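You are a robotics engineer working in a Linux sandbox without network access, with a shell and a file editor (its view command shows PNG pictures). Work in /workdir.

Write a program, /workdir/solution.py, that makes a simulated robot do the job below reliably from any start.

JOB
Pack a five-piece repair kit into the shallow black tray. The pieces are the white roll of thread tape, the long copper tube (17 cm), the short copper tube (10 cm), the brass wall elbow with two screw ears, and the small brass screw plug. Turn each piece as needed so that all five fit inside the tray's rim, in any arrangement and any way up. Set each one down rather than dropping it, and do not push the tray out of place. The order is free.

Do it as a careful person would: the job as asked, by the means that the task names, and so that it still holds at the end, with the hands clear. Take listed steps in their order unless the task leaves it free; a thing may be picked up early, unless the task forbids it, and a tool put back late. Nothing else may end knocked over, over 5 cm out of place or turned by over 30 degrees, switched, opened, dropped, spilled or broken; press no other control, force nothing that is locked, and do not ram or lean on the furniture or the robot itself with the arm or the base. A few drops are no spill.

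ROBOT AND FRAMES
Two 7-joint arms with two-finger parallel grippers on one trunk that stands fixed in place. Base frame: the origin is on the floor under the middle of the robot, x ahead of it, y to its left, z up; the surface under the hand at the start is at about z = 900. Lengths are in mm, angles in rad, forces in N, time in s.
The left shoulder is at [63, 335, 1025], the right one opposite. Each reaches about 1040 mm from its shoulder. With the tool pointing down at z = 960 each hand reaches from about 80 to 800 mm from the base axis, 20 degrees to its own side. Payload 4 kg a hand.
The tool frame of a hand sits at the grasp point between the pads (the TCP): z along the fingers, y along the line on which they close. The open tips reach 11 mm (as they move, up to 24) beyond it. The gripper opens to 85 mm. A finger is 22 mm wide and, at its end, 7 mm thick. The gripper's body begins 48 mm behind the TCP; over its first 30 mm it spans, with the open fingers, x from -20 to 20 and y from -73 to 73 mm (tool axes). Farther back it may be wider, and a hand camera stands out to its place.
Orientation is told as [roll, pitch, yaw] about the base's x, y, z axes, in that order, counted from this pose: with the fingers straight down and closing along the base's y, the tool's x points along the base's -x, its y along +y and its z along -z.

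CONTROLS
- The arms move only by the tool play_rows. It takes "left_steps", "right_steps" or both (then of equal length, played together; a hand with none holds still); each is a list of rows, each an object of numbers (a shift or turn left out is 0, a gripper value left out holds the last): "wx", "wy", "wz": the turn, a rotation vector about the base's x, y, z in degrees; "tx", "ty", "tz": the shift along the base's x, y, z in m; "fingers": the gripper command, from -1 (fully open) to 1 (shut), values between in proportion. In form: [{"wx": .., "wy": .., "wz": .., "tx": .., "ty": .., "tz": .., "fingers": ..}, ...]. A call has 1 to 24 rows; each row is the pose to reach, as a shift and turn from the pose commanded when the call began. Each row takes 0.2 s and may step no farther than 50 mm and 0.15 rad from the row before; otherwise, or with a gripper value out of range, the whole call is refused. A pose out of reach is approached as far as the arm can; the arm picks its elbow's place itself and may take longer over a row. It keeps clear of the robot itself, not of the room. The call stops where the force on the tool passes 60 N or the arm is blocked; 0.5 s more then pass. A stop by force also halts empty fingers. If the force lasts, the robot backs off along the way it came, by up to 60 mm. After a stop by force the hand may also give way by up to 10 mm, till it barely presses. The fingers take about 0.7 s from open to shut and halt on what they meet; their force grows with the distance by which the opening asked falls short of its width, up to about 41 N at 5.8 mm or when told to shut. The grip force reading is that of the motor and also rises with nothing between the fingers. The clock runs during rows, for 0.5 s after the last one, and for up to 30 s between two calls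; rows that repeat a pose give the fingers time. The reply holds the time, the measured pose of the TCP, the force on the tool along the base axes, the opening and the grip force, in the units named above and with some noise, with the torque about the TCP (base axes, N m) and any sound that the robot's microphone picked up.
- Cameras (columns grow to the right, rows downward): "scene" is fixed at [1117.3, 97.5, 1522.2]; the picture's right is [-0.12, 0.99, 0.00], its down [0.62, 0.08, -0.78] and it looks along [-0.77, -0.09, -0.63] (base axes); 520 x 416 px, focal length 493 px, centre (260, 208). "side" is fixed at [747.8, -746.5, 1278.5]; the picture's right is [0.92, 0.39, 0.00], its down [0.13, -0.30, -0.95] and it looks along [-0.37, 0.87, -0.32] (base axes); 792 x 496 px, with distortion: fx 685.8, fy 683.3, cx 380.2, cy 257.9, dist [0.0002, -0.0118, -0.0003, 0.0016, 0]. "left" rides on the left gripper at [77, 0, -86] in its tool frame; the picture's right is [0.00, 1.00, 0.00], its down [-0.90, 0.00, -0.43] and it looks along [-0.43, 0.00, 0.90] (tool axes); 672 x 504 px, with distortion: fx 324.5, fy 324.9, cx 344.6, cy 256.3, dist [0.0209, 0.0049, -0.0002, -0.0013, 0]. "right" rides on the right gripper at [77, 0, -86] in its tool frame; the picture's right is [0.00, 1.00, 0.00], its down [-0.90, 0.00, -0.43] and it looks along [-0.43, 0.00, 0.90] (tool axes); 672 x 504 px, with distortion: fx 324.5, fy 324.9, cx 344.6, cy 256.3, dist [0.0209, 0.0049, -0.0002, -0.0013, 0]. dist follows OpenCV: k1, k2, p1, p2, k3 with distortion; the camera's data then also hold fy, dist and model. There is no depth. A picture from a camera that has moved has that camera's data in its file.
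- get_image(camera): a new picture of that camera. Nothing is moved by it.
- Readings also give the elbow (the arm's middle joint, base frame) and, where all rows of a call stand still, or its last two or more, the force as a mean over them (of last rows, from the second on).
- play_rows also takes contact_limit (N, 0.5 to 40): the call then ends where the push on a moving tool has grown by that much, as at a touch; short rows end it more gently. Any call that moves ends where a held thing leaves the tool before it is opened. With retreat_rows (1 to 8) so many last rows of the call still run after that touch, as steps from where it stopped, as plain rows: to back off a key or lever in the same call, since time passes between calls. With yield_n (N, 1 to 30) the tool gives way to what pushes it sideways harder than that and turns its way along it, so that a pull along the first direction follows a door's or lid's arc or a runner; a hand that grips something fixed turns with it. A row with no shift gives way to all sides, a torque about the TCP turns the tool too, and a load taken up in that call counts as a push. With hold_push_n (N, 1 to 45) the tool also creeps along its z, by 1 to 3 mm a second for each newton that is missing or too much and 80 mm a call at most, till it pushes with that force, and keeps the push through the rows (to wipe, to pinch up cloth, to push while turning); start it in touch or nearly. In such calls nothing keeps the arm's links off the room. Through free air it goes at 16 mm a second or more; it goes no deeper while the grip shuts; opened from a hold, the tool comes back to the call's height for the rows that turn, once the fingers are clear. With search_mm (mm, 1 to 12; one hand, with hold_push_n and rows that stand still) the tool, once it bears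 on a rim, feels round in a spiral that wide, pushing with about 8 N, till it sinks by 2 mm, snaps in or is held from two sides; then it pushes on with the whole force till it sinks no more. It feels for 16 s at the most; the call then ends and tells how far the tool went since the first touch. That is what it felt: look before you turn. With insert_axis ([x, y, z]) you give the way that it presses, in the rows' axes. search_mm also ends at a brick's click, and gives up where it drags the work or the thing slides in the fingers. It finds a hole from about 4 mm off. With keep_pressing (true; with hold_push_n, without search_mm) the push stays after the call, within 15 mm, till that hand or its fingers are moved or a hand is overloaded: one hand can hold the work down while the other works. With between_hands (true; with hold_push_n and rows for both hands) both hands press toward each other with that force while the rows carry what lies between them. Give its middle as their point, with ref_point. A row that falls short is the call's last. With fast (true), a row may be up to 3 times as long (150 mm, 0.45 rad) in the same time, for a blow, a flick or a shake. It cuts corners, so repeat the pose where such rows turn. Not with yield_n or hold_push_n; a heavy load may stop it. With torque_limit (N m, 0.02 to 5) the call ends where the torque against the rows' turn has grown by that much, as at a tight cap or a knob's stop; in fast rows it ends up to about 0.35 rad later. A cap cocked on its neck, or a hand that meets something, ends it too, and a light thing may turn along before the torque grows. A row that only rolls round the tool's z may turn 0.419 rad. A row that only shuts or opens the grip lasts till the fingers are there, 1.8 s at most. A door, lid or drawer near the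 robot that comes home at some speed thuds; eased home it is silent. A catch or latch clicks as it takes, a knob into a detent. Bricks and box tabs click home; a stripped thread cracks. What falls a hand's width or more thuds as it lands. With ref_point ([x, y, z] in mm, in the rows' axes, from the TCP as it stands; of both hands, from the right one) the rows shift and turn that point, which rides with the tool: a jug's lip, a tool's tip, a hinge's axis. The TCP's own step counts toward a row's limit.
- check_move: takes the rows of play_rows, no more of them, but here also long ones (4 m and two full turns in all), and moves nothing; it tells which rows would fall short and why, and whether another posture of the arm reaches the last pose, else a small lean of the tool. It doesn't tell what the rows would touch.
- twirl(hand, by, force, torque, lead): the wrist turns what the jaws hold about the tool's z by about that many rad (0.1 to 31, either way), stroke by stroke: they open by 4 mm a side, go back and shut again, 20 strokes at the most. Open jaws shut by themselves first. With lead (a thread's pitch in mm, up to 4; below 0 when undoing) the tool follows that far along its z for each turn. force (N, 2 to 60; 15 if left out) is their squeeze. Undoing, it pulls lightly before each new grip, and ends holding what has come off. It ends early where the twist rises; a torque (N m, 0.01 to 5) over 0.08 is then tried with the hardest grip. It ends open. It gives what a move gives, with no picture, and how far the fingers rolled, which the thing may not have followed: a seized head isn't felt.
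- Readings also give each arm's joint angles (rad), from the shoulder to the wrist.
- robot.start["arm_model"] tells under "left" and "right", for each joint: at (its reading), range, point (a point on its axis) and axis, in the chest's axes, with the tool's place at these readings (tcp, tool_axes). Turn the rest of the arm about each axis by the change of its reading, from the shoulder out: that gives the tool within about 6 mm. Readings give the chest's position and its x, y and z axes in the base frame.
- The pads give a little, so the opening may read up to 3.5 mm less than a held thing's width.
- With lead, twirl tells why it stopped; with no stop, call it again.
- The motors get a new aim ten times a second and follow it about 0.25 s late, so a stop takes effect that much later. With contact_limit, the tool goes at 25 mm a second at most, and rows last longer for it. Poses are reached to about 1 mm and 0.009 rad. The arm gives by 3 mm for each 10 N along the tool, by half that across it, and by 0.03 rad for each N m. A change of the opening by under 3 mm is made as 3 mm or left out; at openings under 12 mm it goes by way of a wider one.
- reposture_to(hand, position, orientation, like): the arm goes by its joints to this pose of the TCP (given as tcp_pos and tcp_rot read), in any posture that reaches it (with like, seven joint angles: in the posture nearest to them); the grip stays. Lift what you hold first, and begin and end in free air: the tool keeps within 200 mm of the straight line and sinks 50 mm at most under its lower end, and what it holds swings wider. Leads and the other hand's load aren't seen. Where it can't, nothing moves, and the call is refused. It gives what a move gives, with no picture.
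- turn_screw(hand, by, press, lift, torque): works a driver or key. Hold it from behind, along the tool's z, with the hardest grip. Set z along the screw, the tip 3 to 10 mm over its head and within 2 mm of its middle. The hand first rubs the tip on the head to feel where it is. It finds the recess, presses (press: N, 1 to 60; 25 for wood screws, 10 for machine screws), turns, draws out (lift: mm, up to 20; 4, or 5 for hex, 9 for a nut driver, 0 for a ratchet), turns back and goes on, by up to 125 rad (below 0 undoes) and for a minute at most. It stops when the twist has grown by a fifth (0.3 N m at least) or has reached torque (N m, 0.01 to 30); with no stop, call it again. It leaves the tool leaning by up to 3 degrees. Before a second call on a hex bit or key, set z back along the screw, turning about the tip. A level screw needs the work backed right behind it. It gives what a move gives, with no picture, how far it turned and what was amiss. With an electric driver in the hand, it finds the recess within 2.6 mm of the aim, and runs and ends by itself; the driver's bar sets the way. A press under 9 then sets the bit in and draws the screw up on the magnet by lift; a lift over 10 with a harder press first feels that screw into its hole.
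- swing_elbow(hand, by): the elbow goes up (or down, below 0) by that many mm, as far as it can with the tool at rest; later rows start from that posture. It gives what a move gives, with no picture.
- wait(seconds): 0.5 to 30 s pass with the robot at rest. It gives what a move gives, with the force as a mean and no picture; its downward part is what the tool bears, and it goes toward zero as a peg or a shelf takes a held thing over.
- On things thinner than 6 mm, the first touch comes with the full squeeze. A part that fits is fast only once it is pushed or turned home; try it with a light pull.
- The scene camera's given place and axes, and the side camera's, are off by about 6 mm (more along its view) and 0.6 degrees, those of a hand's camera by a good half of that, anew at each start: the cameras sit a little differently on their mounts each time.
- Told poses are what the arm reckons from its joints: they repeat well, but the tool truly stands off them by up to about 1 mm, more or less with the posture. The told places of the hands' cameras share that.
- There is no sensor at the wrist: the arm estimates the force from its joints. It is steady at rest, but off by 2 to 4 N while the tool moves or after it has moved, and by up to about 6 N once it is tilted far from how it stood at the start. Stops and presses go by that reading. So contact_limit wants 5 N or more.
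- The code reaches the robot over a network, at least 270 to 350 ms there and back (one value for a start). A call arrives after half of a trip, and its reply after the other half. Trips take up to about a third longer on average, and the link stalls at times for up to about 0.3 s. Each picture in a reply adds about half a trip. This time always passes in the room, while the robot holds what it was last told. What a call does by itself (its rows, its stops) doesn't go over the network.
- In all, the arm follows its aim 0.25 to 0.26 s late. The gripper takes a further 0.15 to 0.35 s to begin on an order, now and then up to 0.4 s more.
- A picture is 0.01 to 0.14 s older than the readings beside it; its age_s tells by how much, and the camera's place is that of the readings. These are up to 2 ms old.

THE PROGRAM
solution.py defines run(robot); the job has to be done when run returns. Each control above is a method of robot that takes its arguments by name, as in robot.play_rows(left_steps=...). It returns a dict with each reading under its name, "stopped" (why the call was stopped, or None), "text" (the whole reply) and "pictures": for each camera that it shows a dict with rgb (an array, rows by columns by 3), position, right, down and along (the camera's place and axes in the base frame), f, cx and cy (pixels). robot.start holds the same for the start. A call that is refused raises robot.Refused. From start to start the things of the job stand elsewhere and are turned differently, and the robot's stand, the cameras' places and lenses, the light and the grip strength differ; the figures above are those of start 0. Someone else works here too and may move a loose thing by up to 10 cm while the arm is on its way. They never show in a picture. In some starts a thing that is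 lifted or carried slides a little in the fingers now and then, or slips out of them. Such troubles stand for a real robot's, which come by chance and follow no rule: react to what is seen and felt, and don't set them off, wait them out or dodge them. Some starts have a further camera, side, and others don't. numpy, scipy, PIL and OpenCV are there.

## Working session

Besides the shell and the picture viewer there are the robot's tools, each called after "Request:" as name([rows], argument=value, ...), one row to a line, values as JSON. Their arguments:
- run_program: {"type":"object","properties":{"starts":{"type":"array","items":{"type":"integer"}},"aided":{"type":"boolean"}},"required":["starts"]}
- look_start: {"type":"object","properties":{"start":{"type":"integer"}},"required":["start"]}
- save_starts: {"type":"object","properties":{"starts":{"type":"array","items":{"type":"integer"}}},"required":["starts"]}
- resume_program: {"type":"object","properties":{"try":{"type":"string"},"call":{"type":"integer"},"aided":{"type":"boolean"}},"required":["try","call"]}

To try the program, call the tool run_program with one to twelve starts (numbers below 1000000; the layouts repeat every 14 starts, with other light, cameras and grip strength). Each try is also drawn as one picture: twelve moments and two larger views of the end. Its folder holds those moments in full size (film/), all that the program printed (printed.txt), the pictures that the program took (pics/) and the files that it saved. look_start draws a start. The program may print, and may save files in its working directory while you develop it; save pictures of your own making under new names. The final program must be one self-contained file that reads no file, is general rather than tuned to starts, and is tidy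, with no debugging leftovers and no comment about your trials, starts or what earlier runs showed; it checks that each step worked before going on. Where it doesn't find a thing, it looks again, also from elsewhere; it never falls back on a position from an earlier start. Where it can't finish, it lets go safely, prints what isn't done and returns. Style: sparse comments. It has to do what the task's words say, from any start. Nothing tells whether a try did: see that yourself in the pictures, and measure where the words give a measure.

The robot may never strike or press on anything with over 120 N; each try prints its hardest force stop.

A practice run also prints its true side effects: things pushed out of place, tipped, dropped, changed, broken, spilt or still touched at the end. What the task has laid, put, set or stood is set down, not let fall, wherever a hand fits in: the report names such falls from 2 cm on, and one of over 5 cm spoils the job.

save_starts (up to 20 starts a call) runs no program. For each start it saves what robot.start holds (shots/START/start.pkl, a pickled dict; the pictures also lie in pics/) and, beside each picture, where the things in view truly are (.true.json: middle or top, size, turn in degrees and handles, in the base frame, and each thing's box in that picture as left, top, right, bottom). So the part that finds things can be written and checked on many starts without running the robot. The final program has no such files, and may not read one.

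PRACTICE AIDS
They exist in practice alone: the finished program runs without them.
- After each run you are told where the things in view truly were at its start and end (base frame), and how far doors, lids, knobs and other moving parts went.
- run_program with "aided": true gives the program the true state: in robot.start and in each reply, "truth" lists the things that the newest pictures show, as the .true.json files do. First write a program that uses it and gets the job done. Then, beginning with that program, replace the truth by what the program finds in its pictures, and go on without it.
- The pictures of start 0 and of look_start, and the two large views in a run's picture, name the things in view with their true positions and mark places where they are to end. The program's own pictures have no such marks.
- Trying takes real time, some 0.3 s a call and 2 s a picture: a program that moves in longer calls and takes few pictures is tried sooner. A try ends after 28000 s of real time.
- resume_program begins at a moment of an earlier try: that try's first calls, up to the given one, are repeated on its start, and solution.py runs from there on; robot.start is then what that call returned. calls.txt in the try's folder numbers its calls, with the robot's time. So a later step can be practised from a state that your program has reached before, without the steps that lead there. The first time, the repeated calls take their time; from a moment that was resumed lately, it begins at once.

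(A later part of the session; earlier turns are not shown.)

```bash
cd /workdir && cat src/f_plan.py
```

```text
# ---------------------------------------------------------------- planning

# Each piece's place in the tray, in the order of packing: its middle, and the line on which the fingers close.
SLOTS = {'tape': (-45, 28.5, 0), 'elbow': (60, 31.5, 0), 'plug': (62, -40, 0),
         'short tube': (-41, -31, np.pi / 2), 'long tube': (1, -10.5, np.pi / 2)}
PITCHES = (0.0, 0.15, -0.15, 0.3, -0.3, 0.42, 0.54)
RELEASE = 7.0
LEAST_ROOM = 2.0


@dataclass
class Grip:
    """A way to pinch a piece: the point between the pads, the height of the tips and the closing line."""
    middle: np.ndarray
    tips: float
    closing: float
    width: float
    offset: float
    overlap: float
    steady: bool = True

    def aim(self, yaw, pitch):
        z = self.tips + tip_depth(self.width) * np.cos(pitch) + 11 * abs(np.sin(pitch))
        back = (z - self.middle[2]) * np.tan(pitch)
        return np.array([self.middle[0] + back * np.cos(yaw), self.middle[1] + back * np.sin(yaw), z, yaw, pitch])

    def merit(self):
        return 8 * self.steady + 0.3 * min(self.overlap, 18) - 0.1 * self.width - 0.02 * abs(self.offset)

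    def turn_to(self, other):
        return wrapped(other.closing - self.closing, np.pi)

    def distance_to(self, other):
        return np.linalg.norm(other.middle - self.middle) + 50 * abs(self.turn_to(other))


def pinch(piece, closing, offset, rise):
    """The piece's width between fingers that reach down to rise over its underside, and the grip if it holds."""
    axes = flat_frame(*piece.pose[:2, 3], 0, closing - np.pi / 2)
    points = moved(np.linalg.inv(axes) @ piece.pose, piece.points)
    band = points[np.abs(points[:, 0] - offset) < 12]
    tips = band[:, 2].min(initial=np.inf) + rise
    band = band[band[:, 2] > tips - 2]
    if len(band) == 0:
        return np.inf, None
    low, high = band[:, 1].min(), band[:, 1].max()
    one, other = band[band[:, 1] < low + 0.8][:, ::2], band[band[:, 1] > high - 0.8][:, ::2]
    opposed = one[cKDTree(other).query(one)[0] < 2.5]
    if high - low > 66 or len(opposed) == 0:
        return high - low, None
    x, z = (opposed.min(axis=0) + opposed.max(axis=0)) / 2
    overlap = opposed[:, 1].max() - tips
    middle = moved(axes, np.array([offset, (low + high) / 2, z]))
    holds = abs(x - offset) < 6 and overlap > 4.5
    return high - low, Grip(middle, tips, closing, high - low, offset, overlap) if holds else None


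def grips_on(piece, offsets):
    """The pinches, so far off its middle, in which the piece won't turn, taken as low as it allows."""
    closings = heading(piece.pose[:, 0]) + np.arange(60) * np.pi / 60
    grips = {}
    for offset, rise in itertools.product(offsets, (2.5, 7.0, 23.5)):
        widths, found = zip(*[pinch(piece, closing, offset, rise) for closing in closings])
        for k, grip in enumerate(found):
            if grip and grip.width < min(widths[(k + n) % 60] for n in (-2, -1, 1, 2)) + 0.4:
                grip.steady = grip.width < min(widths[k - 4], widths[k - 56]) + 0.4
                grips.setdefault((offset, k), grip)
    return list(grips.values())


@dataclass
class Pick:
    arm: Arm
    grip: Grip
    aim: np.ndarray
    opening: float
    merit: float


def picks_of(piece, offsets, arms, world):
    """The best pick for each arm and each way in which the piece can sit in the hand."""
    relief, best = Relief(world, piece.pose[:3, 3], piece), {}
    for grip, arm, flip, pitch in itertools.product(grips_on(piece, offsets), arms, (-1, 1), PITCHES):
        aim = arm.unwound(grip.aim(grip.closing + flip * np.pi / 2, pitch))
        slack = min(arm.slack(aim), arm.slack(raised(aim, 70)))
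        if slack < 0 or grip.overlap - 11 * abs(np.sin(pitch)) < 4:
            continue
        shut = hand_points(round(grip.width))
        room_lifted = relief.clearance(moved(tool_frame(raised(aim, 35)), shut))[0]
        ease = grip.merit() + 0.03 * min(slack, 40) + 0.2 * min(room_lifted, 24) \
            - max(10 * pitch, -16 * pitch) - 0.3 * abs(aim[3] - arm.aim[3])
        for spare in (12, 7):
            room = relief.clearance(moved(tool_frame(aim), np.r_[hand_points(round(grip.width + spare)), shut]))[0]
            merit = ease + min(room, 10) + 0.5 * spare
            kind = (arm, pitch, grip.offset * flip, round(grip.width / 3))
            if room >= LEAST_ROOM and (kind not in best or merit > best[kind].merit):
                best[kind] = Pick(arm, grip, aim, grip.width + spare, merit)
            if room >= 10:
                break
    return list(best.values())


def push_for(piece, arms, world):
    """An arm and two aims: a level stroke of the shut fingers that brings a hemmed-in piece into the open."""
    centre, lengths = piece.pose[:3, 3], np.arange(0, 105, 5)
    relief, ground = Relief(world, centre, piece, 320), world.ground()
    body = moved(piece.pose, piece.sparse)
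    untouched = body[[relief.clearance(point[None])[0] > 2.5 for point in body]]
    hands = [moved(tool_frame(grip.aim(grip.closing + np.pi / 2, 0)), hand_points(round(grip.width + RELEASE)))
             for grip in grips_on(piece, [*piece.grip_offsets, *piece.spare_offsets])]
    best = (0.0, None)
    for direction in heading(piece.pose[:, 0]) + np.arange(24) * np.pi / 12:
        axes = flat_frame(*centre[:2], 0, direction)
        shifts = np.outer(lengths, axes[:2, 0])
        passable = (relief.clearance(untouched, shifts) > 0) & ground[world.grid.index(centre[:2] + 1.4 * shifts)]
        room = np.max([relief.clearance(hand, shifts) for hand in hands or [body]], axis=0)
        gains = np.where(lengths >= 20, np.minimum(room, 8) - LEAST_ROOM - 0.01 * lengths, 0)
        local = moved(np.linalg.inv(axes), body)
        for tips, side, quarter, pitch in itertools.product((world.support(centre) + 3, world.bench + Tray.RIM + 6),
                                                            (0, -5, 5, -11, 11), range(4), (0, 0.3, 0.54)):
            beside = np.abs(local[:, 1] - side)
            if (gains * passable).max() <= best[0] or not np.any((beside < 7) & (local[:, 2] > tips + 6)):
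                continue
            behind = moved(axes, np.array([local[beside < 15, 0].min() - 17 - 20 * pitch, side, tips + 6]))
            aim = Grip(behind, tips, 0, 0, 0, 0).aim(direction + quarter * np.pi / 2, pitch)
            clear = relief.clearance(moved(tool_frame(aim), hand_points(0)), shifts) >= LEAST_ROOM
            merits = np.minimum.accumulate(clear & passable) * gains - 0.1 * abs(side) - pitch
            for arm in arms:
                start = arm.unwound(aim)
                end = start + (*shifts[merits.argmax()], 0, 0, 0)
                if merits.max() > best[0] and min(map(arm.slack, (start, end, raised(start, 70)))) > 0:
                    best = (merits.max(), (arm, start, end))
    return best[1]


@dataclass
class Goal:
    """Where a piece may be set down: at one of some spots, with the fingers closing along one of some lines."""
    piece: Piece
    relief: Relief
    support: float
    spots: np.ndarray
    costs: np.ndarray
    closings: np.ndarray
    wanted_room: float = 3.5
    least_room: float = LEAST_ROOM
    leeway: float = np.inf

    def best(self, arm, held, pitch, width):
        """The merit and aim of the best way to set the piece down; held is its pose in the tool's frame.

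        For the sake of reach, a spot may be taken that is worse than the best by leeway.
        """
        best = (-np.inf, None)
        for closing, flip in itertools.product(self.closings, (-1, 1)):
            if flip < 0 and best[0] > self.wanted_room - 0.3:
                break
            aim = np.array([0, 0, 0, closing + flip * np.pi / 2, pitch])
            body = moved(tool_frame(aim) @ held, self.piece.sparse)
            axes = flat_frame(0, 0, 0, self.closings[0])[:2, :2]
            middle = axes @ ((body[:, :2] @ axes).min(axis=0) + (body[:, :2] @ axes).max(axis=0)) / 2
            aim[:3] = *-middle, self.support - body[:, 2].min()
            footprint = np.c_[body[:, :2] - middle, np.full(len(body), self.support)]
            hand = moved(tool_frame(aim), hand_points(round(width + RELEASE)))
            room = self.relief.clearance(np.r_[footprint, hand], self.spots)
            merits = np.where(room < self.least_room, -np.inf, np.minimum(room, self.wanted_room) - self.costs)
            for k in np.argsort(-merits):
                if merits[k] <= max(best[0] - 0.3, merits.max() - self.leeway):
                    break
                there = arm.unwound(aim + (*self.spots[k], 0, 0, 0))
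                slack = min(arm.slack(there), arm.slack(raised(there, 50)))
                if slack > 0:
                    best = max(best, (merits[k] + 0.01 * min(slack - 30, 0), there), key=lambda option: option[0])
                    break
        return best


def spots_round(centre, reach, step):
    return box(*[np.arange(-reach, reach + 1, step)] * 2, [0]) + centre


def level_pitch(piece, held, pitch):
    """The pitch at which the held piece lies most nearly at rest."""
    pitches = pitch + np.linspace(-0.4, 0.4, 81)
    heights = [piece.height_of_origin(tool_frame((0, 0, 0, 0, p)) @ held) for p in pitches]
    return float(np.clip(pitches[np.argmin(heights)], -0.4, 0.6))


def route(world, arm, goal, points, step):
    """Aims that lead the points (in the tool's frame) to a goal: low, and over bare bench where possible."""
    ceiling = world.ceiling()
    toll = 3.0 * ~world.ground() + cv2.dilate(world.heights(world.grid), disc(7)).clip(0, 16) / 16
    start, options = arm.aim, []
    normal = np.array([start[1] - goal[1], goal[0] - start[0], 0, 0, 0])
    length = np.linalg.norm(normal)
    detours = [start + (goal - start) * share + normal / length * side for share in (0.25, 0.5, 0.75)
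               for side in (-180, -120, -60, 60, 120, 180) if world.held and length > 120]
    for via in [(start + goal) / 2] + [via for via in detours if arm.slack(via) > 20]:
        aims = spaced([start, via, goal], step)
        needed = np.array([aim[2] + (ceiling[world.grid.index(p)] - p[:, 2]).max()
                           for aim in aims for p in [moved(tool_frame(aim), points)]])
        cost = np.linalg.norm(np.diff(aims[:, :2], axis=0), axis=1).sum() \
            + step * np.sum(0.1 * (needed - needed.min()) + toll[world.grid.index(aims)])
        if not world.held:
            needed = np.maximum(needed + 15, aims[:, 2])
        needed[[0, -1]] = np.maximum(needed[[0, -1]], (start[2], goal[2]))
        apart = np.abs(np.subtract.outer(*[np.arange(len(aims))] * 2))
        aims[:, 2] = (needed - 0.8 * step * np.maximum(apart - 1, 0)).max(axis=1)
        options.append((cost, aims))
    return min(options, key=lambda option: option[0])[1]


def viewpoints(world, arms, target, distance):
    """Arms and aims for a stereo look at a target, the handiest first."""
    ceiling, options = world.ceiling(), []
    for arm, yaw, pitch in itertools.product(arms, np.arange(16) * np.pi / 8, (0.25, 0.45, 0.7)):
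        tool = tool_frame((0, 0, 0, yaw, pitch))
        middle = arm.unwound(np.r_[target - moved(tool, CAMERA + distance * SIGHT), yaw, pitch])
        ends = [aside(middle, side * BASELINE / 2) for side in (-1, 1)]
        hand = np.concatenate([moved(tool_frame(end), hand_points(85)) for end in ends])
        lift = max((ceiling[world.grid.index(hand)] - hand[:, 2]).max() + 15, 0)
        slack = min(arm.slack(raised(end, lift)) for end in ends)
        if slack > 0:
            cost = lift + 100 * abs(pitch - 0.45) + 15 * abs(middle[3] - arm.aim[3]) - min(slack, 40) \
                + 0.1 * np.linalg.norm(middle[:3] - arm.aim[:3]) + 0.3 * np.linalg.norm(target - arm.shoulder)
            options.append((cost, arm, raised(ends[0], lift)))
    return [option[1:] for option in sorted(options, key=lambda option: option[0])]
```

```bash
cd /workdir && cat src/g_job.py; cat debug.py
```

```text
# ---------------------------------------------------------------- the job

# Aims of the left arm; those of the right arm mirror them.
STATIONS = ((540, 330, 1190, 1.57, 0.45), (360, 300, 1190, 3.14, 0.45), (680, 270, 1200, 3.14, 0.65))
MORE_STATIONS = ((560, 120, 1180, 2.6, 0.5), (690, 480, 1180, 3.6, 0.7), (420, 520, 1180, 4.2, 0.45))
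PARKED = (340, 560, 1160, 3.14, 0.0)
HOVER = 42.0
MOST_TRIES = 7


class Packer:
    def __init__(self, robot):
        self.robot, self.world = robot, World()
        self.arms = Arm(robot, 'left'), Arm(robot, 'right')
        self.pieces = sorted(self.world.pieces, key=lambda piece: list(SLOTS).index(piece.name))
        self.mirror = None
        self.carrier = self.held_pose = self.held_width = None

    def pack(self):
        self.first_survey()
        for _ in range(MOST_TRIES * len(self.pieces)):
            piece = self.next_piece() if self.knows_tray() else None
            if piece is None:
                break
            piece.tries += 1
            try:
                self.transfer(piece)
            except (Setback, self.robot.Refused) as setback:
                print(f'{piece.name}: {setback}')
                self.free_hand()
        for arm in self.arms:
            self.attempt(self.park, arm)
        missing = ', '.join(piece.name for piece in self.pieces if not self.world.is_inside(piece))
        print(f'Not done: {missing} not seen lying in the tray.' if missing else 'All five pieces are in the tray.')

    def attempt(self, step, *arguments):
        try:
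            return step(*arguments)
        except (Setback, self.robot.Refused) as setback:
            print(setback)

    def knows_tray(self):
        for variant in range(3):
            if not self.world.tray.found:
                self.attempt(self.locate, self.world.tray, 'tray', 230, variant)
        return self.world.tray.found

    def next_piece(self):
        """The long tube comes last, since it leaves the fingers no room for the short one."""
        left = [piece for piece in self.pieces
                if piece.tries < MOST_TRIES and not (piece.set_down and self.world.is_inside(piece))]
        if any(piece.name == 'short tube' for piece in left):
            left = [piece for piece in left if piece.name != 'long tube' or self.world.over_tray(self.place_of(piece))]
        return min(left, key=lambda piece: piece.tries // 3, default=None)

    @staticmethod
    def place_of(piece):
        return np.zeros(3) if piece.pose is None else piece.pose[:3, 3]

    # Moving about

    def way(self, arm, goal, gap=None):
        piece = self.world.held
        points = np.concatenate([hand_points(round(g)) for g in (arm.gap, gap) if g is not None])[::2]
        if piece:
            points = np.r_[points, moved(self.held_pose, piece.sparse)]
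        return route(self.world, arm, goal, points, 16.0 if piece else 32.0)

    def travel(self, arm, goal, gap=None, onward=()):
        """Go over to the goal, or above it, if the arm will also get through the onward aims from there."""
        for may_unwind in (not self.world.held, False):
            aims = self.way(arm, goal, gap)
            if arm.reaches([*aims, *(spaced([aims[-1], *onward], 32.0) if onward else ())]):
                return arm.rise_and_follow(aims, gap)
            if not may_unwind:
                break
            self.unwind(arm)
        arm.missed.append(onward[-1] if onward and arm.reaches(aims) else goal)
        raise Setback(f'the {arm.name} arm does not reach there')

    def unwind(self, arm):
        """Give an arm whose joints have come near their ends a fresh posture, where it has room to swing."""
        goal = self.mirrored(arm, PARKED)
        for _ in range(4):
            self.attempt(arm.rise_and_follow, self.way(arm, goal))
            if np.linalg.norm(arm.aim[:2] - goal[:2]) < 30:
                return arm.fresh_posture()

    def mirrored(self, arm, aim):
        return np.array(aim) * (1, arm.side, 1, arm.side, 1)

    def park(self, arm):
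        goal = self.mirrored(arm, PARKED)
        if np.linalg.norm(arm.aim[:2] - goal[:2]) > 30:
            self.travel(arm, goal, 85)

    def make_way_for(self, arm):
        self.park(self.arms[arm is self.arms[0]])

    # Looking

    def sweep(self, stations):
        pairs = [self.attempt(self.visit, arm, station) for station in stations for arm in self.arms]
        return [pair for pair in pairs if pair]

    def visit(self, arm, station):
        other = self.arms[arm is self.arms[0]]
        if abs(other.aim[1] - station[1] * arm.side) < 320:
            self.park(other)
        self.travel(arm, aside(self.mirrored(arm, station), -BASELINE / 2), 85)
        return arm.look_twice()

    def first_survey(self):
        at_start = [arm.view_of(self.robot.start['pictures'][arm.name]) for arm in self.arms]
        pairs = self.sweep(STATIONS)
        views = at_start + [view for pair in pairs for view in pair]
        self.world.bench = calibrate(views, [arm.fix for arm in self.arms])
        for arm in self.arms:
            own = [view for view in views if view.fix is arm.fix]
            arm.cast = colour_cast(own)
            for view in own:
                view.chroma -= arm.cast
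        self.world.take_in(pairs, at_start)

    def look_at(self, target, distance, variant=0):
        options = viewpoints(self.world, self.arms, np.r_[target[:2], self.world.bench + 10], distance)
        if not options:
            return
        arm, aim = options[3 * variant % len(options)]
        self.make_way_for(arm)
        self.travel(arm, aim, 85)
        self.world.take_in([arm.look_twice()])

    def locate(self, thing, name, distance, variant=0):
        """Look closely at a piece or the tray; if it isn't there, look round it and then everywhere."""
        def round_about():
            if thing.pose is not None:
                self.look_at(thing.pose[:3, 3], 310, variant + 1)

        searches = [round_about, lambda: self.world.take_in(self.sweep(STATIONS)),
                    lambda: self.world.take_in(self.sweep(MORE_STATIONS))]
        ruled_out = None
        for _ in range(6):
            if thing.found or thing.pose is not ruled_out:
                expected = thing.pose[:3, 3].copy()
                self.look_at(expected, distance, variant)
                if thing.found and np.linalg.norm(thing.pose[:3, 3] - expected) < 40:
                    return
            if not thing.found:
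                if not searches:
                    break
                ruled_out = thing.pose
                searches.pop(0)()
        raise Setback(f'the {name} was not found')

    # Choosing

    def slot_of(self, piece):
        """A piece's place in the tray. The layout is mirrored so that the tubes come near the left arm."""
        tray = self.world.tray.pose
        if self.mirror is None:
            self.mirror = np.where(moved(np.linalg.inv(tray), self.arms[0].shoulder)[:2] > 0, -1, 1)
        u, v, closing = SLOTS[piece.name]
        return moved(tray, np.r_[self.mirror * (u, v), 0]), heading(tray[:, 0]) + closing

    def slot_goal(self, piece):
        world, (slot, closing) = self.world, self.slot_of(piece)
        floor, reserved, turns = world.bench + Tray.FLOOR, [], np.zeros(1)
        if not isinstance(piece, Tube):
            turns = np.array([0, 1, -1, 2, -2, 3, -3, 4, -4, 5, -5, 6]) * np.pi / 12
            reserved = [part for tube in self.pieces if isinstance(tube, Tube) and not world.is_inside(tube)
                        for part in tube.parts_at(tube.laid(tube.rests[0], *self.slot_of(tube)[0][:2],
                                                            heading(world.tray.pose[:, 0]), floor))]
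        spots = spots_round(slot, 9, 1.0)
        return Goal(piece, Relief(world, slot, piece, reserved=reserved), floor, spots[:, :2],
                    0.08 * np.linalg.norm(spots - slot, axis=1), closing + turns, leeway=0.2)

    def tray_goal(self, piece):
        world, (slot, closing) = self.world, self.slot_of(piece)
        centre = world.tray.pose[:3, 3]
        spots = spots_round(centre, 105, 3.0)
        spots = spots[world.tray.beyond_wall(spots) < -9]
        return Goal(piece, Relief(world, centre, piece, 280), world.bench + Tray.FLOOR, spots[:, :2],
                    0.005 * np.linalg.norm(spots - slot, axis=1), closing + np.arange(12) * np.pi / 12)

    def bench_goal(self, piece, next_arm=None):
        world = self.world
        centre = world.tray.pose[:3, 3]
        spots = spots_round(centre, 330, 15.0)
        spots = spots[(world.tray.beyond_wall(spots) > 30) & world.ground()[world.grid.index(spots)]]
        if next_arm:
            spots = spots[np.linalg.norm((spots - next_arm.shoulder)[:, :2], axis=1) < 620]
        return Goal(piece, Relief(world, centre, piece, 500, 2.0, ground_only=True), world.bench, spots[:, :2],
                    0.02 * np.linalg.norm(spots - centre, axis=1), np.arange(4) * np.pi / 4, 28.0, 10.0)

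    def strays(self, piece):
        """The other pieces in the tray that lie away from their places."""
        return [other for other in self.world.others(piece) if self.world.over_tray(other.pose[:3, 3])
                and (other.leans or np.linalg.norm((other.pose[:3, 3] - self.slot_of(other)[0])[:2]) > 5.5)]

    def choose(self, piece, picks, goal):
        best = (-np.inf, None, None)
        for pick in sorted(picks, key=lambda pick: -pick.merit):
            if pick.merit + 2 * goal.wanted_room < best[0] or (best[1] and goal.leeway > 1):
                break
            held = np.linalg.inv(tool_frame(pick.aim)) @ piece.pose
            merit, aim = goal.best(pick.arm, held, level_pitch(piece, held, pick.aim[4]), pick.grip.width)
            best = max(best, (pick.merit + 2 * merit, pick, aim), key=lambda option: option[0])
        return best[1:]

    def plan(self, piece, picks):
        """The pick, the kind of goal and the aim there: into the tray if possible, else to a better spot."""
        world = self.world
        host = min(self.arms, key=lambda arm: np.linalg.norm(arm.shoulder - world.tray.pose[:3, 3]))
        in_tray = world.over_tray(piece.pose[:3, 3])
        goals = [self.slot_goal]
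        handy = any(piece.set_aside or (abs(pick.aim[4]) < 0.2 and pick.grip.offset in piece.grip_offsets)
                    for pick in picks if pick.arm is host)
        if not in_tray and not handy:
            goals.append(functools.partial(self.bench_goal, next_arm=host))
        strays = [other for other in self.strays(piece) if other.set_down and other.tries < 3]
        if not strays:
            goals += [self.tray_goal, self.bench_goal][:1 + in_tray]
        for make_goal in goals:
            pick, aim = self.choose(piece, picks, make_goal(piece))
            if pick:
                return pick, make_goal, aim
        piece.set_down = world.is_inside(piece)
        for other in strays:
            other.set_down = False
            piece.tries += 1
        raise Setback('there is no room to set it down' if picks else 'there is no room to take it')

    # Handling

    def transfer(self, piece):
        self.locate(piece, piece.name, 190, piece.tries - 1)
        picks = picks_of(piece, piece.grip_offsets, self.arms, self.world) \
            or picks_of(piece, piece.spare_offsets, self.arms, self.world)
        if not picks and not self.world.is_inside(piece):
            return self.push_free(piece)
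        pick, make_goal, aim = self.plan(piece, picks)
        self.make_way_for(pick.arm)
        onward = [pick.aim, raised(pick.aim, 50), raised(aim, 50), aim]
        self.travel(pick.arm, raised(pick.aim, HOVER), pick.opening, onward)
        self.take(piece, pick)
        self.put(piece, make_goal, aim)
        if piece.set_down:
            self.locate(self.world.tray, 'tray', 230)
            if not piece.seen:
                self.locate(piece, piece.name, 210)

    def push_free(self, piece):
        push = push_for(piece, self.arms, self.world)
        if push is None:
            raise Setback('there is no room to take it')
        arm, start, end = push
        self.make_way_for(arm)
        self.travel(arm, raised(start, HOVER), 0, [start, end])
        self.confirm(piece, arm, 6)
        if arm.feel_down(start, 4) > 2.5:
            raise Setback('the fingers met something on the way down')
        arm.play([arm.row(aim, None) for aim in spaced([start, end], 4.5)[1:]], contact_limit=8)
        piece.pose, piece.seen = frame(arm.aim[:3] - start[:3]) @ piece.pose, False
        back = arm.aim + 5 * (start - end) / np.linalg.norm(start - end)
        arm.follow(spaced([arm.aim, back, raised(back, HOVER)], 12.0)[1:])

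    def take(self, piece, pick):
        world, arm = self.world, pick.arm
        self.confirm(piece, arm, 6)
        planned = pick.grip
        grip = min(grips_on(piece, {planned.offset, -planned.offset}) or [planned], key=planned.distance_to)
        aim = grip.aim(pick.aim[3] + planned.turn_to(grip), pick.aim[4])
        if arm.feel_down(aim, 4) > 2.5:
            raise Setback('the fingers met something on the way down')
        self.confirm(piece, arm, 5)
        arm.set_fingers(0)
        if not arm.holds(grip.width):
            gap = arm.gap
            arm.set_fingers(max(pick.opening, gap + RELEASE))
            raise Setback(f'the fingers closed to {gap:.0f} mm')
        world.held, piece.set_down, piece.set_aside = piece, False, False
        self.carrier, self.held_width = arm, max(grip.width, arm.gap)
        self.held_pose = np.linalg.inv(tool_frame(arm.aim)) @ piece.pose
        self.held_pose[1, 3] = (np.linalg.inv(tool_frame(aim)) @ piece.pose)[1, 3]

    def confirm(self, piece, arm, tolerance):
        """Check from where the hand stands that the piece still lies there, and refine its pose."""
        evidence = Evidence(piece, [arm.look()], piece.pose, self.world.others(piece))
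        if evidence.in_sight < 0.25:
            return
        pose = evidence.fit(piece.pose, step=2.0)
        if evidence.quality(pose) < GOOD_MATCH - 0.1 or np.linalg.norm((pose - piece.pose)[:3, 3]) > tolerance:
            piece.found = False
            raise Setback('it is no longer where it was seen')
        if evidence.in_sight > 0.6:
            piece.pose = pose

    def check_grip(self):
        if not self.carrier.holds(self.held_width):
            raise Setback('it has left the fingers')

    def look_in_hand(self):
        """Follow a piece that has slid down, or swung, in the fingers. Returns the view with the piece masked."""
        piece, view = self.world.held, self.carrier.look()
        expected = view.tool @ self.held_pose
        evidence = Evidence(piece, [view], expected, self.world.others(piece))
        pads = view.tool @ frame((0, 0, self.held_pose[2, 3]))
        swings = np.linspace(-0.6, 0.6, 31) if isinstance(piece, Tube) else [0]
        options = [frame((0, 0, -drop)) @ pads @ frame(rotvec=(0, swing, 0)) @ np.linalg.inv(pads) @ expected
                   for swing in swings for drop in range(0, 6 if isinstance(piece, Tube) else 22, 2)]
        pose = max(options, key=lambda option: evidence.overlap(option) + evidence.coverage(option))
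        if evidence.coverage(pose) > max(evidence.coverage(expected) + 0.06, 0.75):
            self.held_pose = np.linalg.inv(view.tool) @ pose
        view.clear &= cv2.dilate(view.silhouette(piece.parts_at(view.tool @ self.held_pose)), disc(6)) == 0
        return view

    def put(self, piece, make_goal, aim):
        world, arm = self.world, self.carrier
        for _ in range(4):
            self.travel(arm, raised(aim, HOVER - 6))
            self.check_grip()
            self.check_tray(self.look_in_hand())
            goal, before = make_goal(piece), aim
            goal.least_room /= 2
            aim = goal.best(arm, self.held_pose, level_pitch(piece, self.held_pose, arm.aim[4]), self.held_width)[1]
            if aim is None:
                raise Setback('there is no room to set it down')
            if np.linalg.norm((aim - before) * (1, 1, 0.5, 60, 60)) < 12:
                break
        in_tray = goal.support > world.bench
        left = arm.feel_down(raised(aim, -8), 18) - 8
        self.check_grip()
        if left > (13 if in_tray else 25):
            raise Setback('it does not come down')
        self.let_go(in_tray)

    def check_tray(self, view):
        """Refine the tray's pose from a view over it; the tray may have been moved meanwhile."""
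        tray = self.world.tray
        pose, contrast, in_sight = tray.fit([view], tray.pose, 0)
        if in_sight > 0.25 and self.world.over_tray(view.tool[:3, 3]):
            if contrast < GOOD_RIM and not tray.shows_at(view, pose):
                tray.found = False
                raise Setback('the tray is no longer where it was seen')
            if contrast > GOOD_RIM and in_sight > 0.45:
                tray.pose = pose

    def let_go(self, in_tray):
        piece, arm = self.world.held, self.carrier
        piece.pose = tool_frame(arm.aim) @ self.held_pose
        piece.leans, piece.seen, piece.set_down, piece.set_aside = False, False, in_tray, not in_tray
        self.world.held = None
        arm.set_fingers(self.held_width + RELEASE)
        arm.go(raised(arm.aim, HOVER), step=12.0)

    def free_hand(self):
        """After a setback: note where a lost piece may lie, or set a held one down on the bench."""
        piece, arm = self.world.held, self.carrier
        if piece and arm.holds(self.held_width):
            self.attempt(self.put_aside, piece)
        if self.world.held and arm.holds(self.held_width):
            self.attempt(self.put_straight_down)
        if self.world.held:
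            piece.pose = piece.laid(piece.rests[0], *arm.aim[:2], arm.aim[3], self.world.bench)
            piece.found, self.world.held = False, None

    def put_aside(self, piece):
        aim = self.bench_goal(piece).best(self.carrier, self.held_pose, self.carrier.aim[4], self.held_width)[1]
        if aim is not None:
            self.put(piece, self.bench_goal, aim)

    def put_straight_down(self):
        aim = self.carrier.aim
        self.carrier.feel_down(np.r_[aim[:2], self.world.bench + 10, aim[3:]], 0)
        self.let_go(False)


def run(robot):
    Packer(robot).pack()


# ================= debug harness (not part of the final program)
import time as _time
np.set_printoptions(suppress=True, precision=1, linewidth=170)
_NAMES={'roll of thread tape':'tape','long copper tube':'long tube','short copper tube':'short tube','hex brass wall elbow':'elbow','brass test plug':'plug','tube tray':'tray'}
_T={}; _N=[0,0.0]
_F=[]
def _log(*a):
    if not _F: _F.append(open('log.txt','w'))
    _print(f'[{_N[0]} t{_N[1]:.0f}]',*a,file=_F[0],flush=True)
_print=print
def print(*a): _print(*a); _log('PRINT',*a)
def _wrap(cls,name,after=None,before=None):
    f=getattr(cls,name)
    def g(self,*a,**k):
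        if before: before(self,*a,**k)
        r=f(self,*a,**k)
        if after: after(self,r,*a,**k)
        return r
    setattr(cls,name,g)
def _err(name,pose):
    if name not in _T or pose is None: return ''
    t=_T[name]; c=pose[:3,3]+(pose[:3,:3]@(0,2.6,1.7) if name=='elbow' else pose[:3,2]*1.6 if name=='plug' else (0,0,11) if name=='tray' else 0)
    return f" err{c-t['centre']} tilt{t.get('tilt')}"
class _Robot:
    def __init__(s,r): s.r=r; s.start=r.start; s.Refused=r.Refused; s.note(r.start)
    def note(s,r):
        _N[1]=r.get('time',_N[1])
        if r.get('truth'):
            tr=r['truth']; tr=tr['things'] if isinstance(tr,dict) else tr
            for t in tr:
                if t['name'] in _NAMES and 'centre' in t: _T[_NAMES[t['name']]]=t
        snd=[l for l in r.get('text','').split('\n') if 'sound' in l or 'heard' in l]
        if snd: _log('SOUND',snd)
        return r
    def call(s,name,k):
        _N[0]+=1; t=_time.time(); r=getattr(s.r,name)(**k); _RT[name]=_RT.get(name,0)+_time.time()-t
        return s.note(r)
    def play_rows(s,**k): return s.call('play_rows',k)
    def get_image(s,**k): return s.call('get_image',k)
    def check_move(s,**k):
        r=s.call('check_move',k)
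        if 'every row' not in r['text']: _log('CHECK',r['text'][:300])
        return r
    def reposture_to(s,**k):
        r=s.call('reposture_to',k); _log('REPOSTURE',k['like'],r[k['hand']+'_joint angles']); return r
_REC=[]; _RT={}
def _a(x): return None if x is None else f'{x[:3]} y{x[3]:.2f} p{x[4]:.2f}'
_wrap(Packer,'transfer',before=lambda s,p:_log('==',p.name,'try',p.tries))
_wrap(Packer,'push_free',lambda s,r,p:_log('PUSHED',p.name,p.pose[:3,3]))
_wrap(Packer,'plan',lambda s,r,p,k:_log('plan',r[0].arm.name,_a(r[0].aim),f'w{r[0].grip.width:.1f} open{r[0].opening:.0f} off{r[0].grip.offset} m{r[0].merit:.1f}','->',getattr(r[1],'__name__','relay'),_a(r[2]),_err(p.name,p.pose)))
_wrap(Packer,'confirm',lambda s,r,p,a,t:_log('confirm',_Q[0],_err(p.name,p.pose)))
_wrap(Packer,'take',lambda s,r,p,k:_log('took gap',k.arm.gap,'held',s.held_pose[:3,3],'rel',_rel(s)))
_wrap(Packer,'look_in_hand',lambda s,r:_log('in hand',f'cov{_C[-1]:.2f}->{_C[-2]:.2f}',s.held_pose[:3,3],'rel',_rel(s),'gap',s.carrier.gap,_err(s.world.held.name,r.tool@s.held_pose)))
_wrap(Arm,'feel_down',lambda s,r,a,w:_log(f'felt left {r:.1f}',_a(s.aim),s.reading['stopped'] and 'touch',s.read('wrist_force'),'j',s.read('joint angles')))
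_wrap(Arm,'play',lambda s,r,*a,**k:r and not k and _log('STOP',r,_a(s.aim)))
_Q=['']; _M={}
def _q(s,r,p): _Q[0]=f'q{r:.2f} vis{s.in_sight:.2f}'
_wrap(Evidence,'quality',_q)
def _m(s,r,p,e,n): _M[p.name]=max(_M.get(p.name,0),r[0])
_wrap(World,'match',_m)
def _tf(s,r,v,p,reach):
    if len(v)==1: _log(f'tray c{r[1]:.2f} vis{r[2]:.2f}',(r[0]-p)[:2,3],_err('tray',r[0]))
    else: _M['tray']=max(_M.get('tray',0),r[1])
_wrap(Tray,'fit',_tf)
def _ti(s,r,*a):
    inv=np.linalg.inv(s.tray.pose) if s.tray.pose is not None else np.eye(4)
    _log('seen',f"tray c{_M.get('tray',0):.2f}{'' if s.tray.found else ' LOST'};",'; '.join(p.name+f' q{_M.get(p.name,0):.2f}'+(' LOST' if not p.found else (' LEANS' if p.leans else '')+(f' fallen{np.argmax([r[2,:3]@p.pose[2,:3] for r in p.rests])}' if p.pose[2,2]<.99 else '')+(f' uv{(inv@p.pose)[:2,3]}' if s.over_tray(p.pose[:3,3]) else f' {p.pose[:3,3].round()}')) for p in s.pieces if p.name in _M or not p.found)); _M.clear()
_wrap(World,'take_in',_ti)
_C=[]
_wrap(Evidence,'coverage',lambda s,r,p:_C.append(r))
def _rel(s):
    t=_T.get(s.world.held.name)
    return '' if t is None else moved(np.linalg.inv(tool_frame(s.carrier.aim)),np.array(t['centre'],float))
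_G=[]
def _tr(s,r,*a,**k):
    if not _G: _G.append(open('moves.txt','w'))
    _print(_N[0],s.name,len(a[0]),_a(s.aim),round(s.gap),file=_G[0],flush=True)
_wrap(Arm,'play',_tr)
_SABOTAGE=0.0; _TARGETED=0; _RNG=[]
_travel=Packer.travel
def _dropping(s,arm,goal,gap=None,onward=()):
    p=s.world.held
    if _TARGETED==2:
        if p and p.name in ('elbow','plug') and getattr(p,'_n',0)<(2 if p.name=='elbow' else 1) and getattr(p,'_t',-1)!=p.tries:
            p._n=getattr(p,'_n',0)+1; g=_RNG[0]; up=raised(arm.aim,42); arm.go(up,step=15.0)
            a=g.uniform(0,2*np.pi); m=g.uniform(40,55); w=np.array([np.cos(a),np.sin(a)])*m
            arm.play([dict(wx=float(w[0]*k/8),wy=float(w[1]*k/8)) for k in range(1,9)])
            _log('SABOTAGE',p.name,w); arm.set_fingers(s.held_width+25)
            arm.play([dict(tz=0.01*k) for k in range(1,5)])
            arm.play([dict(wx=float(-w[0]*k/8),wy=float(-w[1]*k/8)) for k in range(1,9)]); arm.set_fingers(0)
            p.tries=min(p.tries,1)
            raise Setback('dropped on purpose')
    elif p and not getattr(p,'_done',False):
        p._done=True
        if _RNG[0].random()<_SABOTAGE:
            if _TARGETED:
                g=_RNG[0]; sg=g.choice([-1,1],2); tray=s.world.tray.pose
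                uv={'tape':(96,33),'plug':(g.uniform(0,60),75),'elbow':(g.uniform(0,80),g.uniform(55,75))}.get(p.name,(g.uniform(0,30),73))
                spot=moved(tray,np.r_[sg*uv,0]); goal=goal.copy()
                goal[:2]+=spot[:2]-(tool_frame(goal)@s.held_pose)[:2,3]; goal[2]-=14
                aims=s.way(arm,goal); arm.rise_and_follow(aims); arm.go(goal)
                _log('SABOTAGE',p.name,_a(arm.aim),'uv',sg*uv); arm.set_fingers(s.held_width+12); arm.set_fingers(0)
                raise Setback('dropped on purpose')
            aims=s.way(arm,goal); n=len(aims); back=int(_RNG[0].choice([0,1,2,3,4,5,6,8,n//2]))
            arm.rise_and_follow(aims[:max(n-back,2)])
            _log('SABOTAGE',p.name,_a(arm.aim),'uv',(np.linalg.inv(s.world.tray.pose)@tool_frame(arm.aim)@s.held_pose)[:3,3])
            arm.set_fingers(s.held_width+12); arm.set_fingers(0)
            raise Setback('dropped on purpose')
    return _travel(s,arm,goal,gap,onward)
Packer.travel=_dropping
def run(robot):
    t=_time.time(); _RNG.append(np.random.default_rng(int(robot.start['pictures']['left']['rgb'].sum())))
    global _TARGETED
    if _TARGETED==3: _TARGETED=int(_RNG[0].choice([1,2])); _log('MODE',_TARGETED)
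    try: Packer(_Robot(robot)).pack()
    finally: _log('real',round(_time.time()-t),'cpu',round(_time.process_time()))
```

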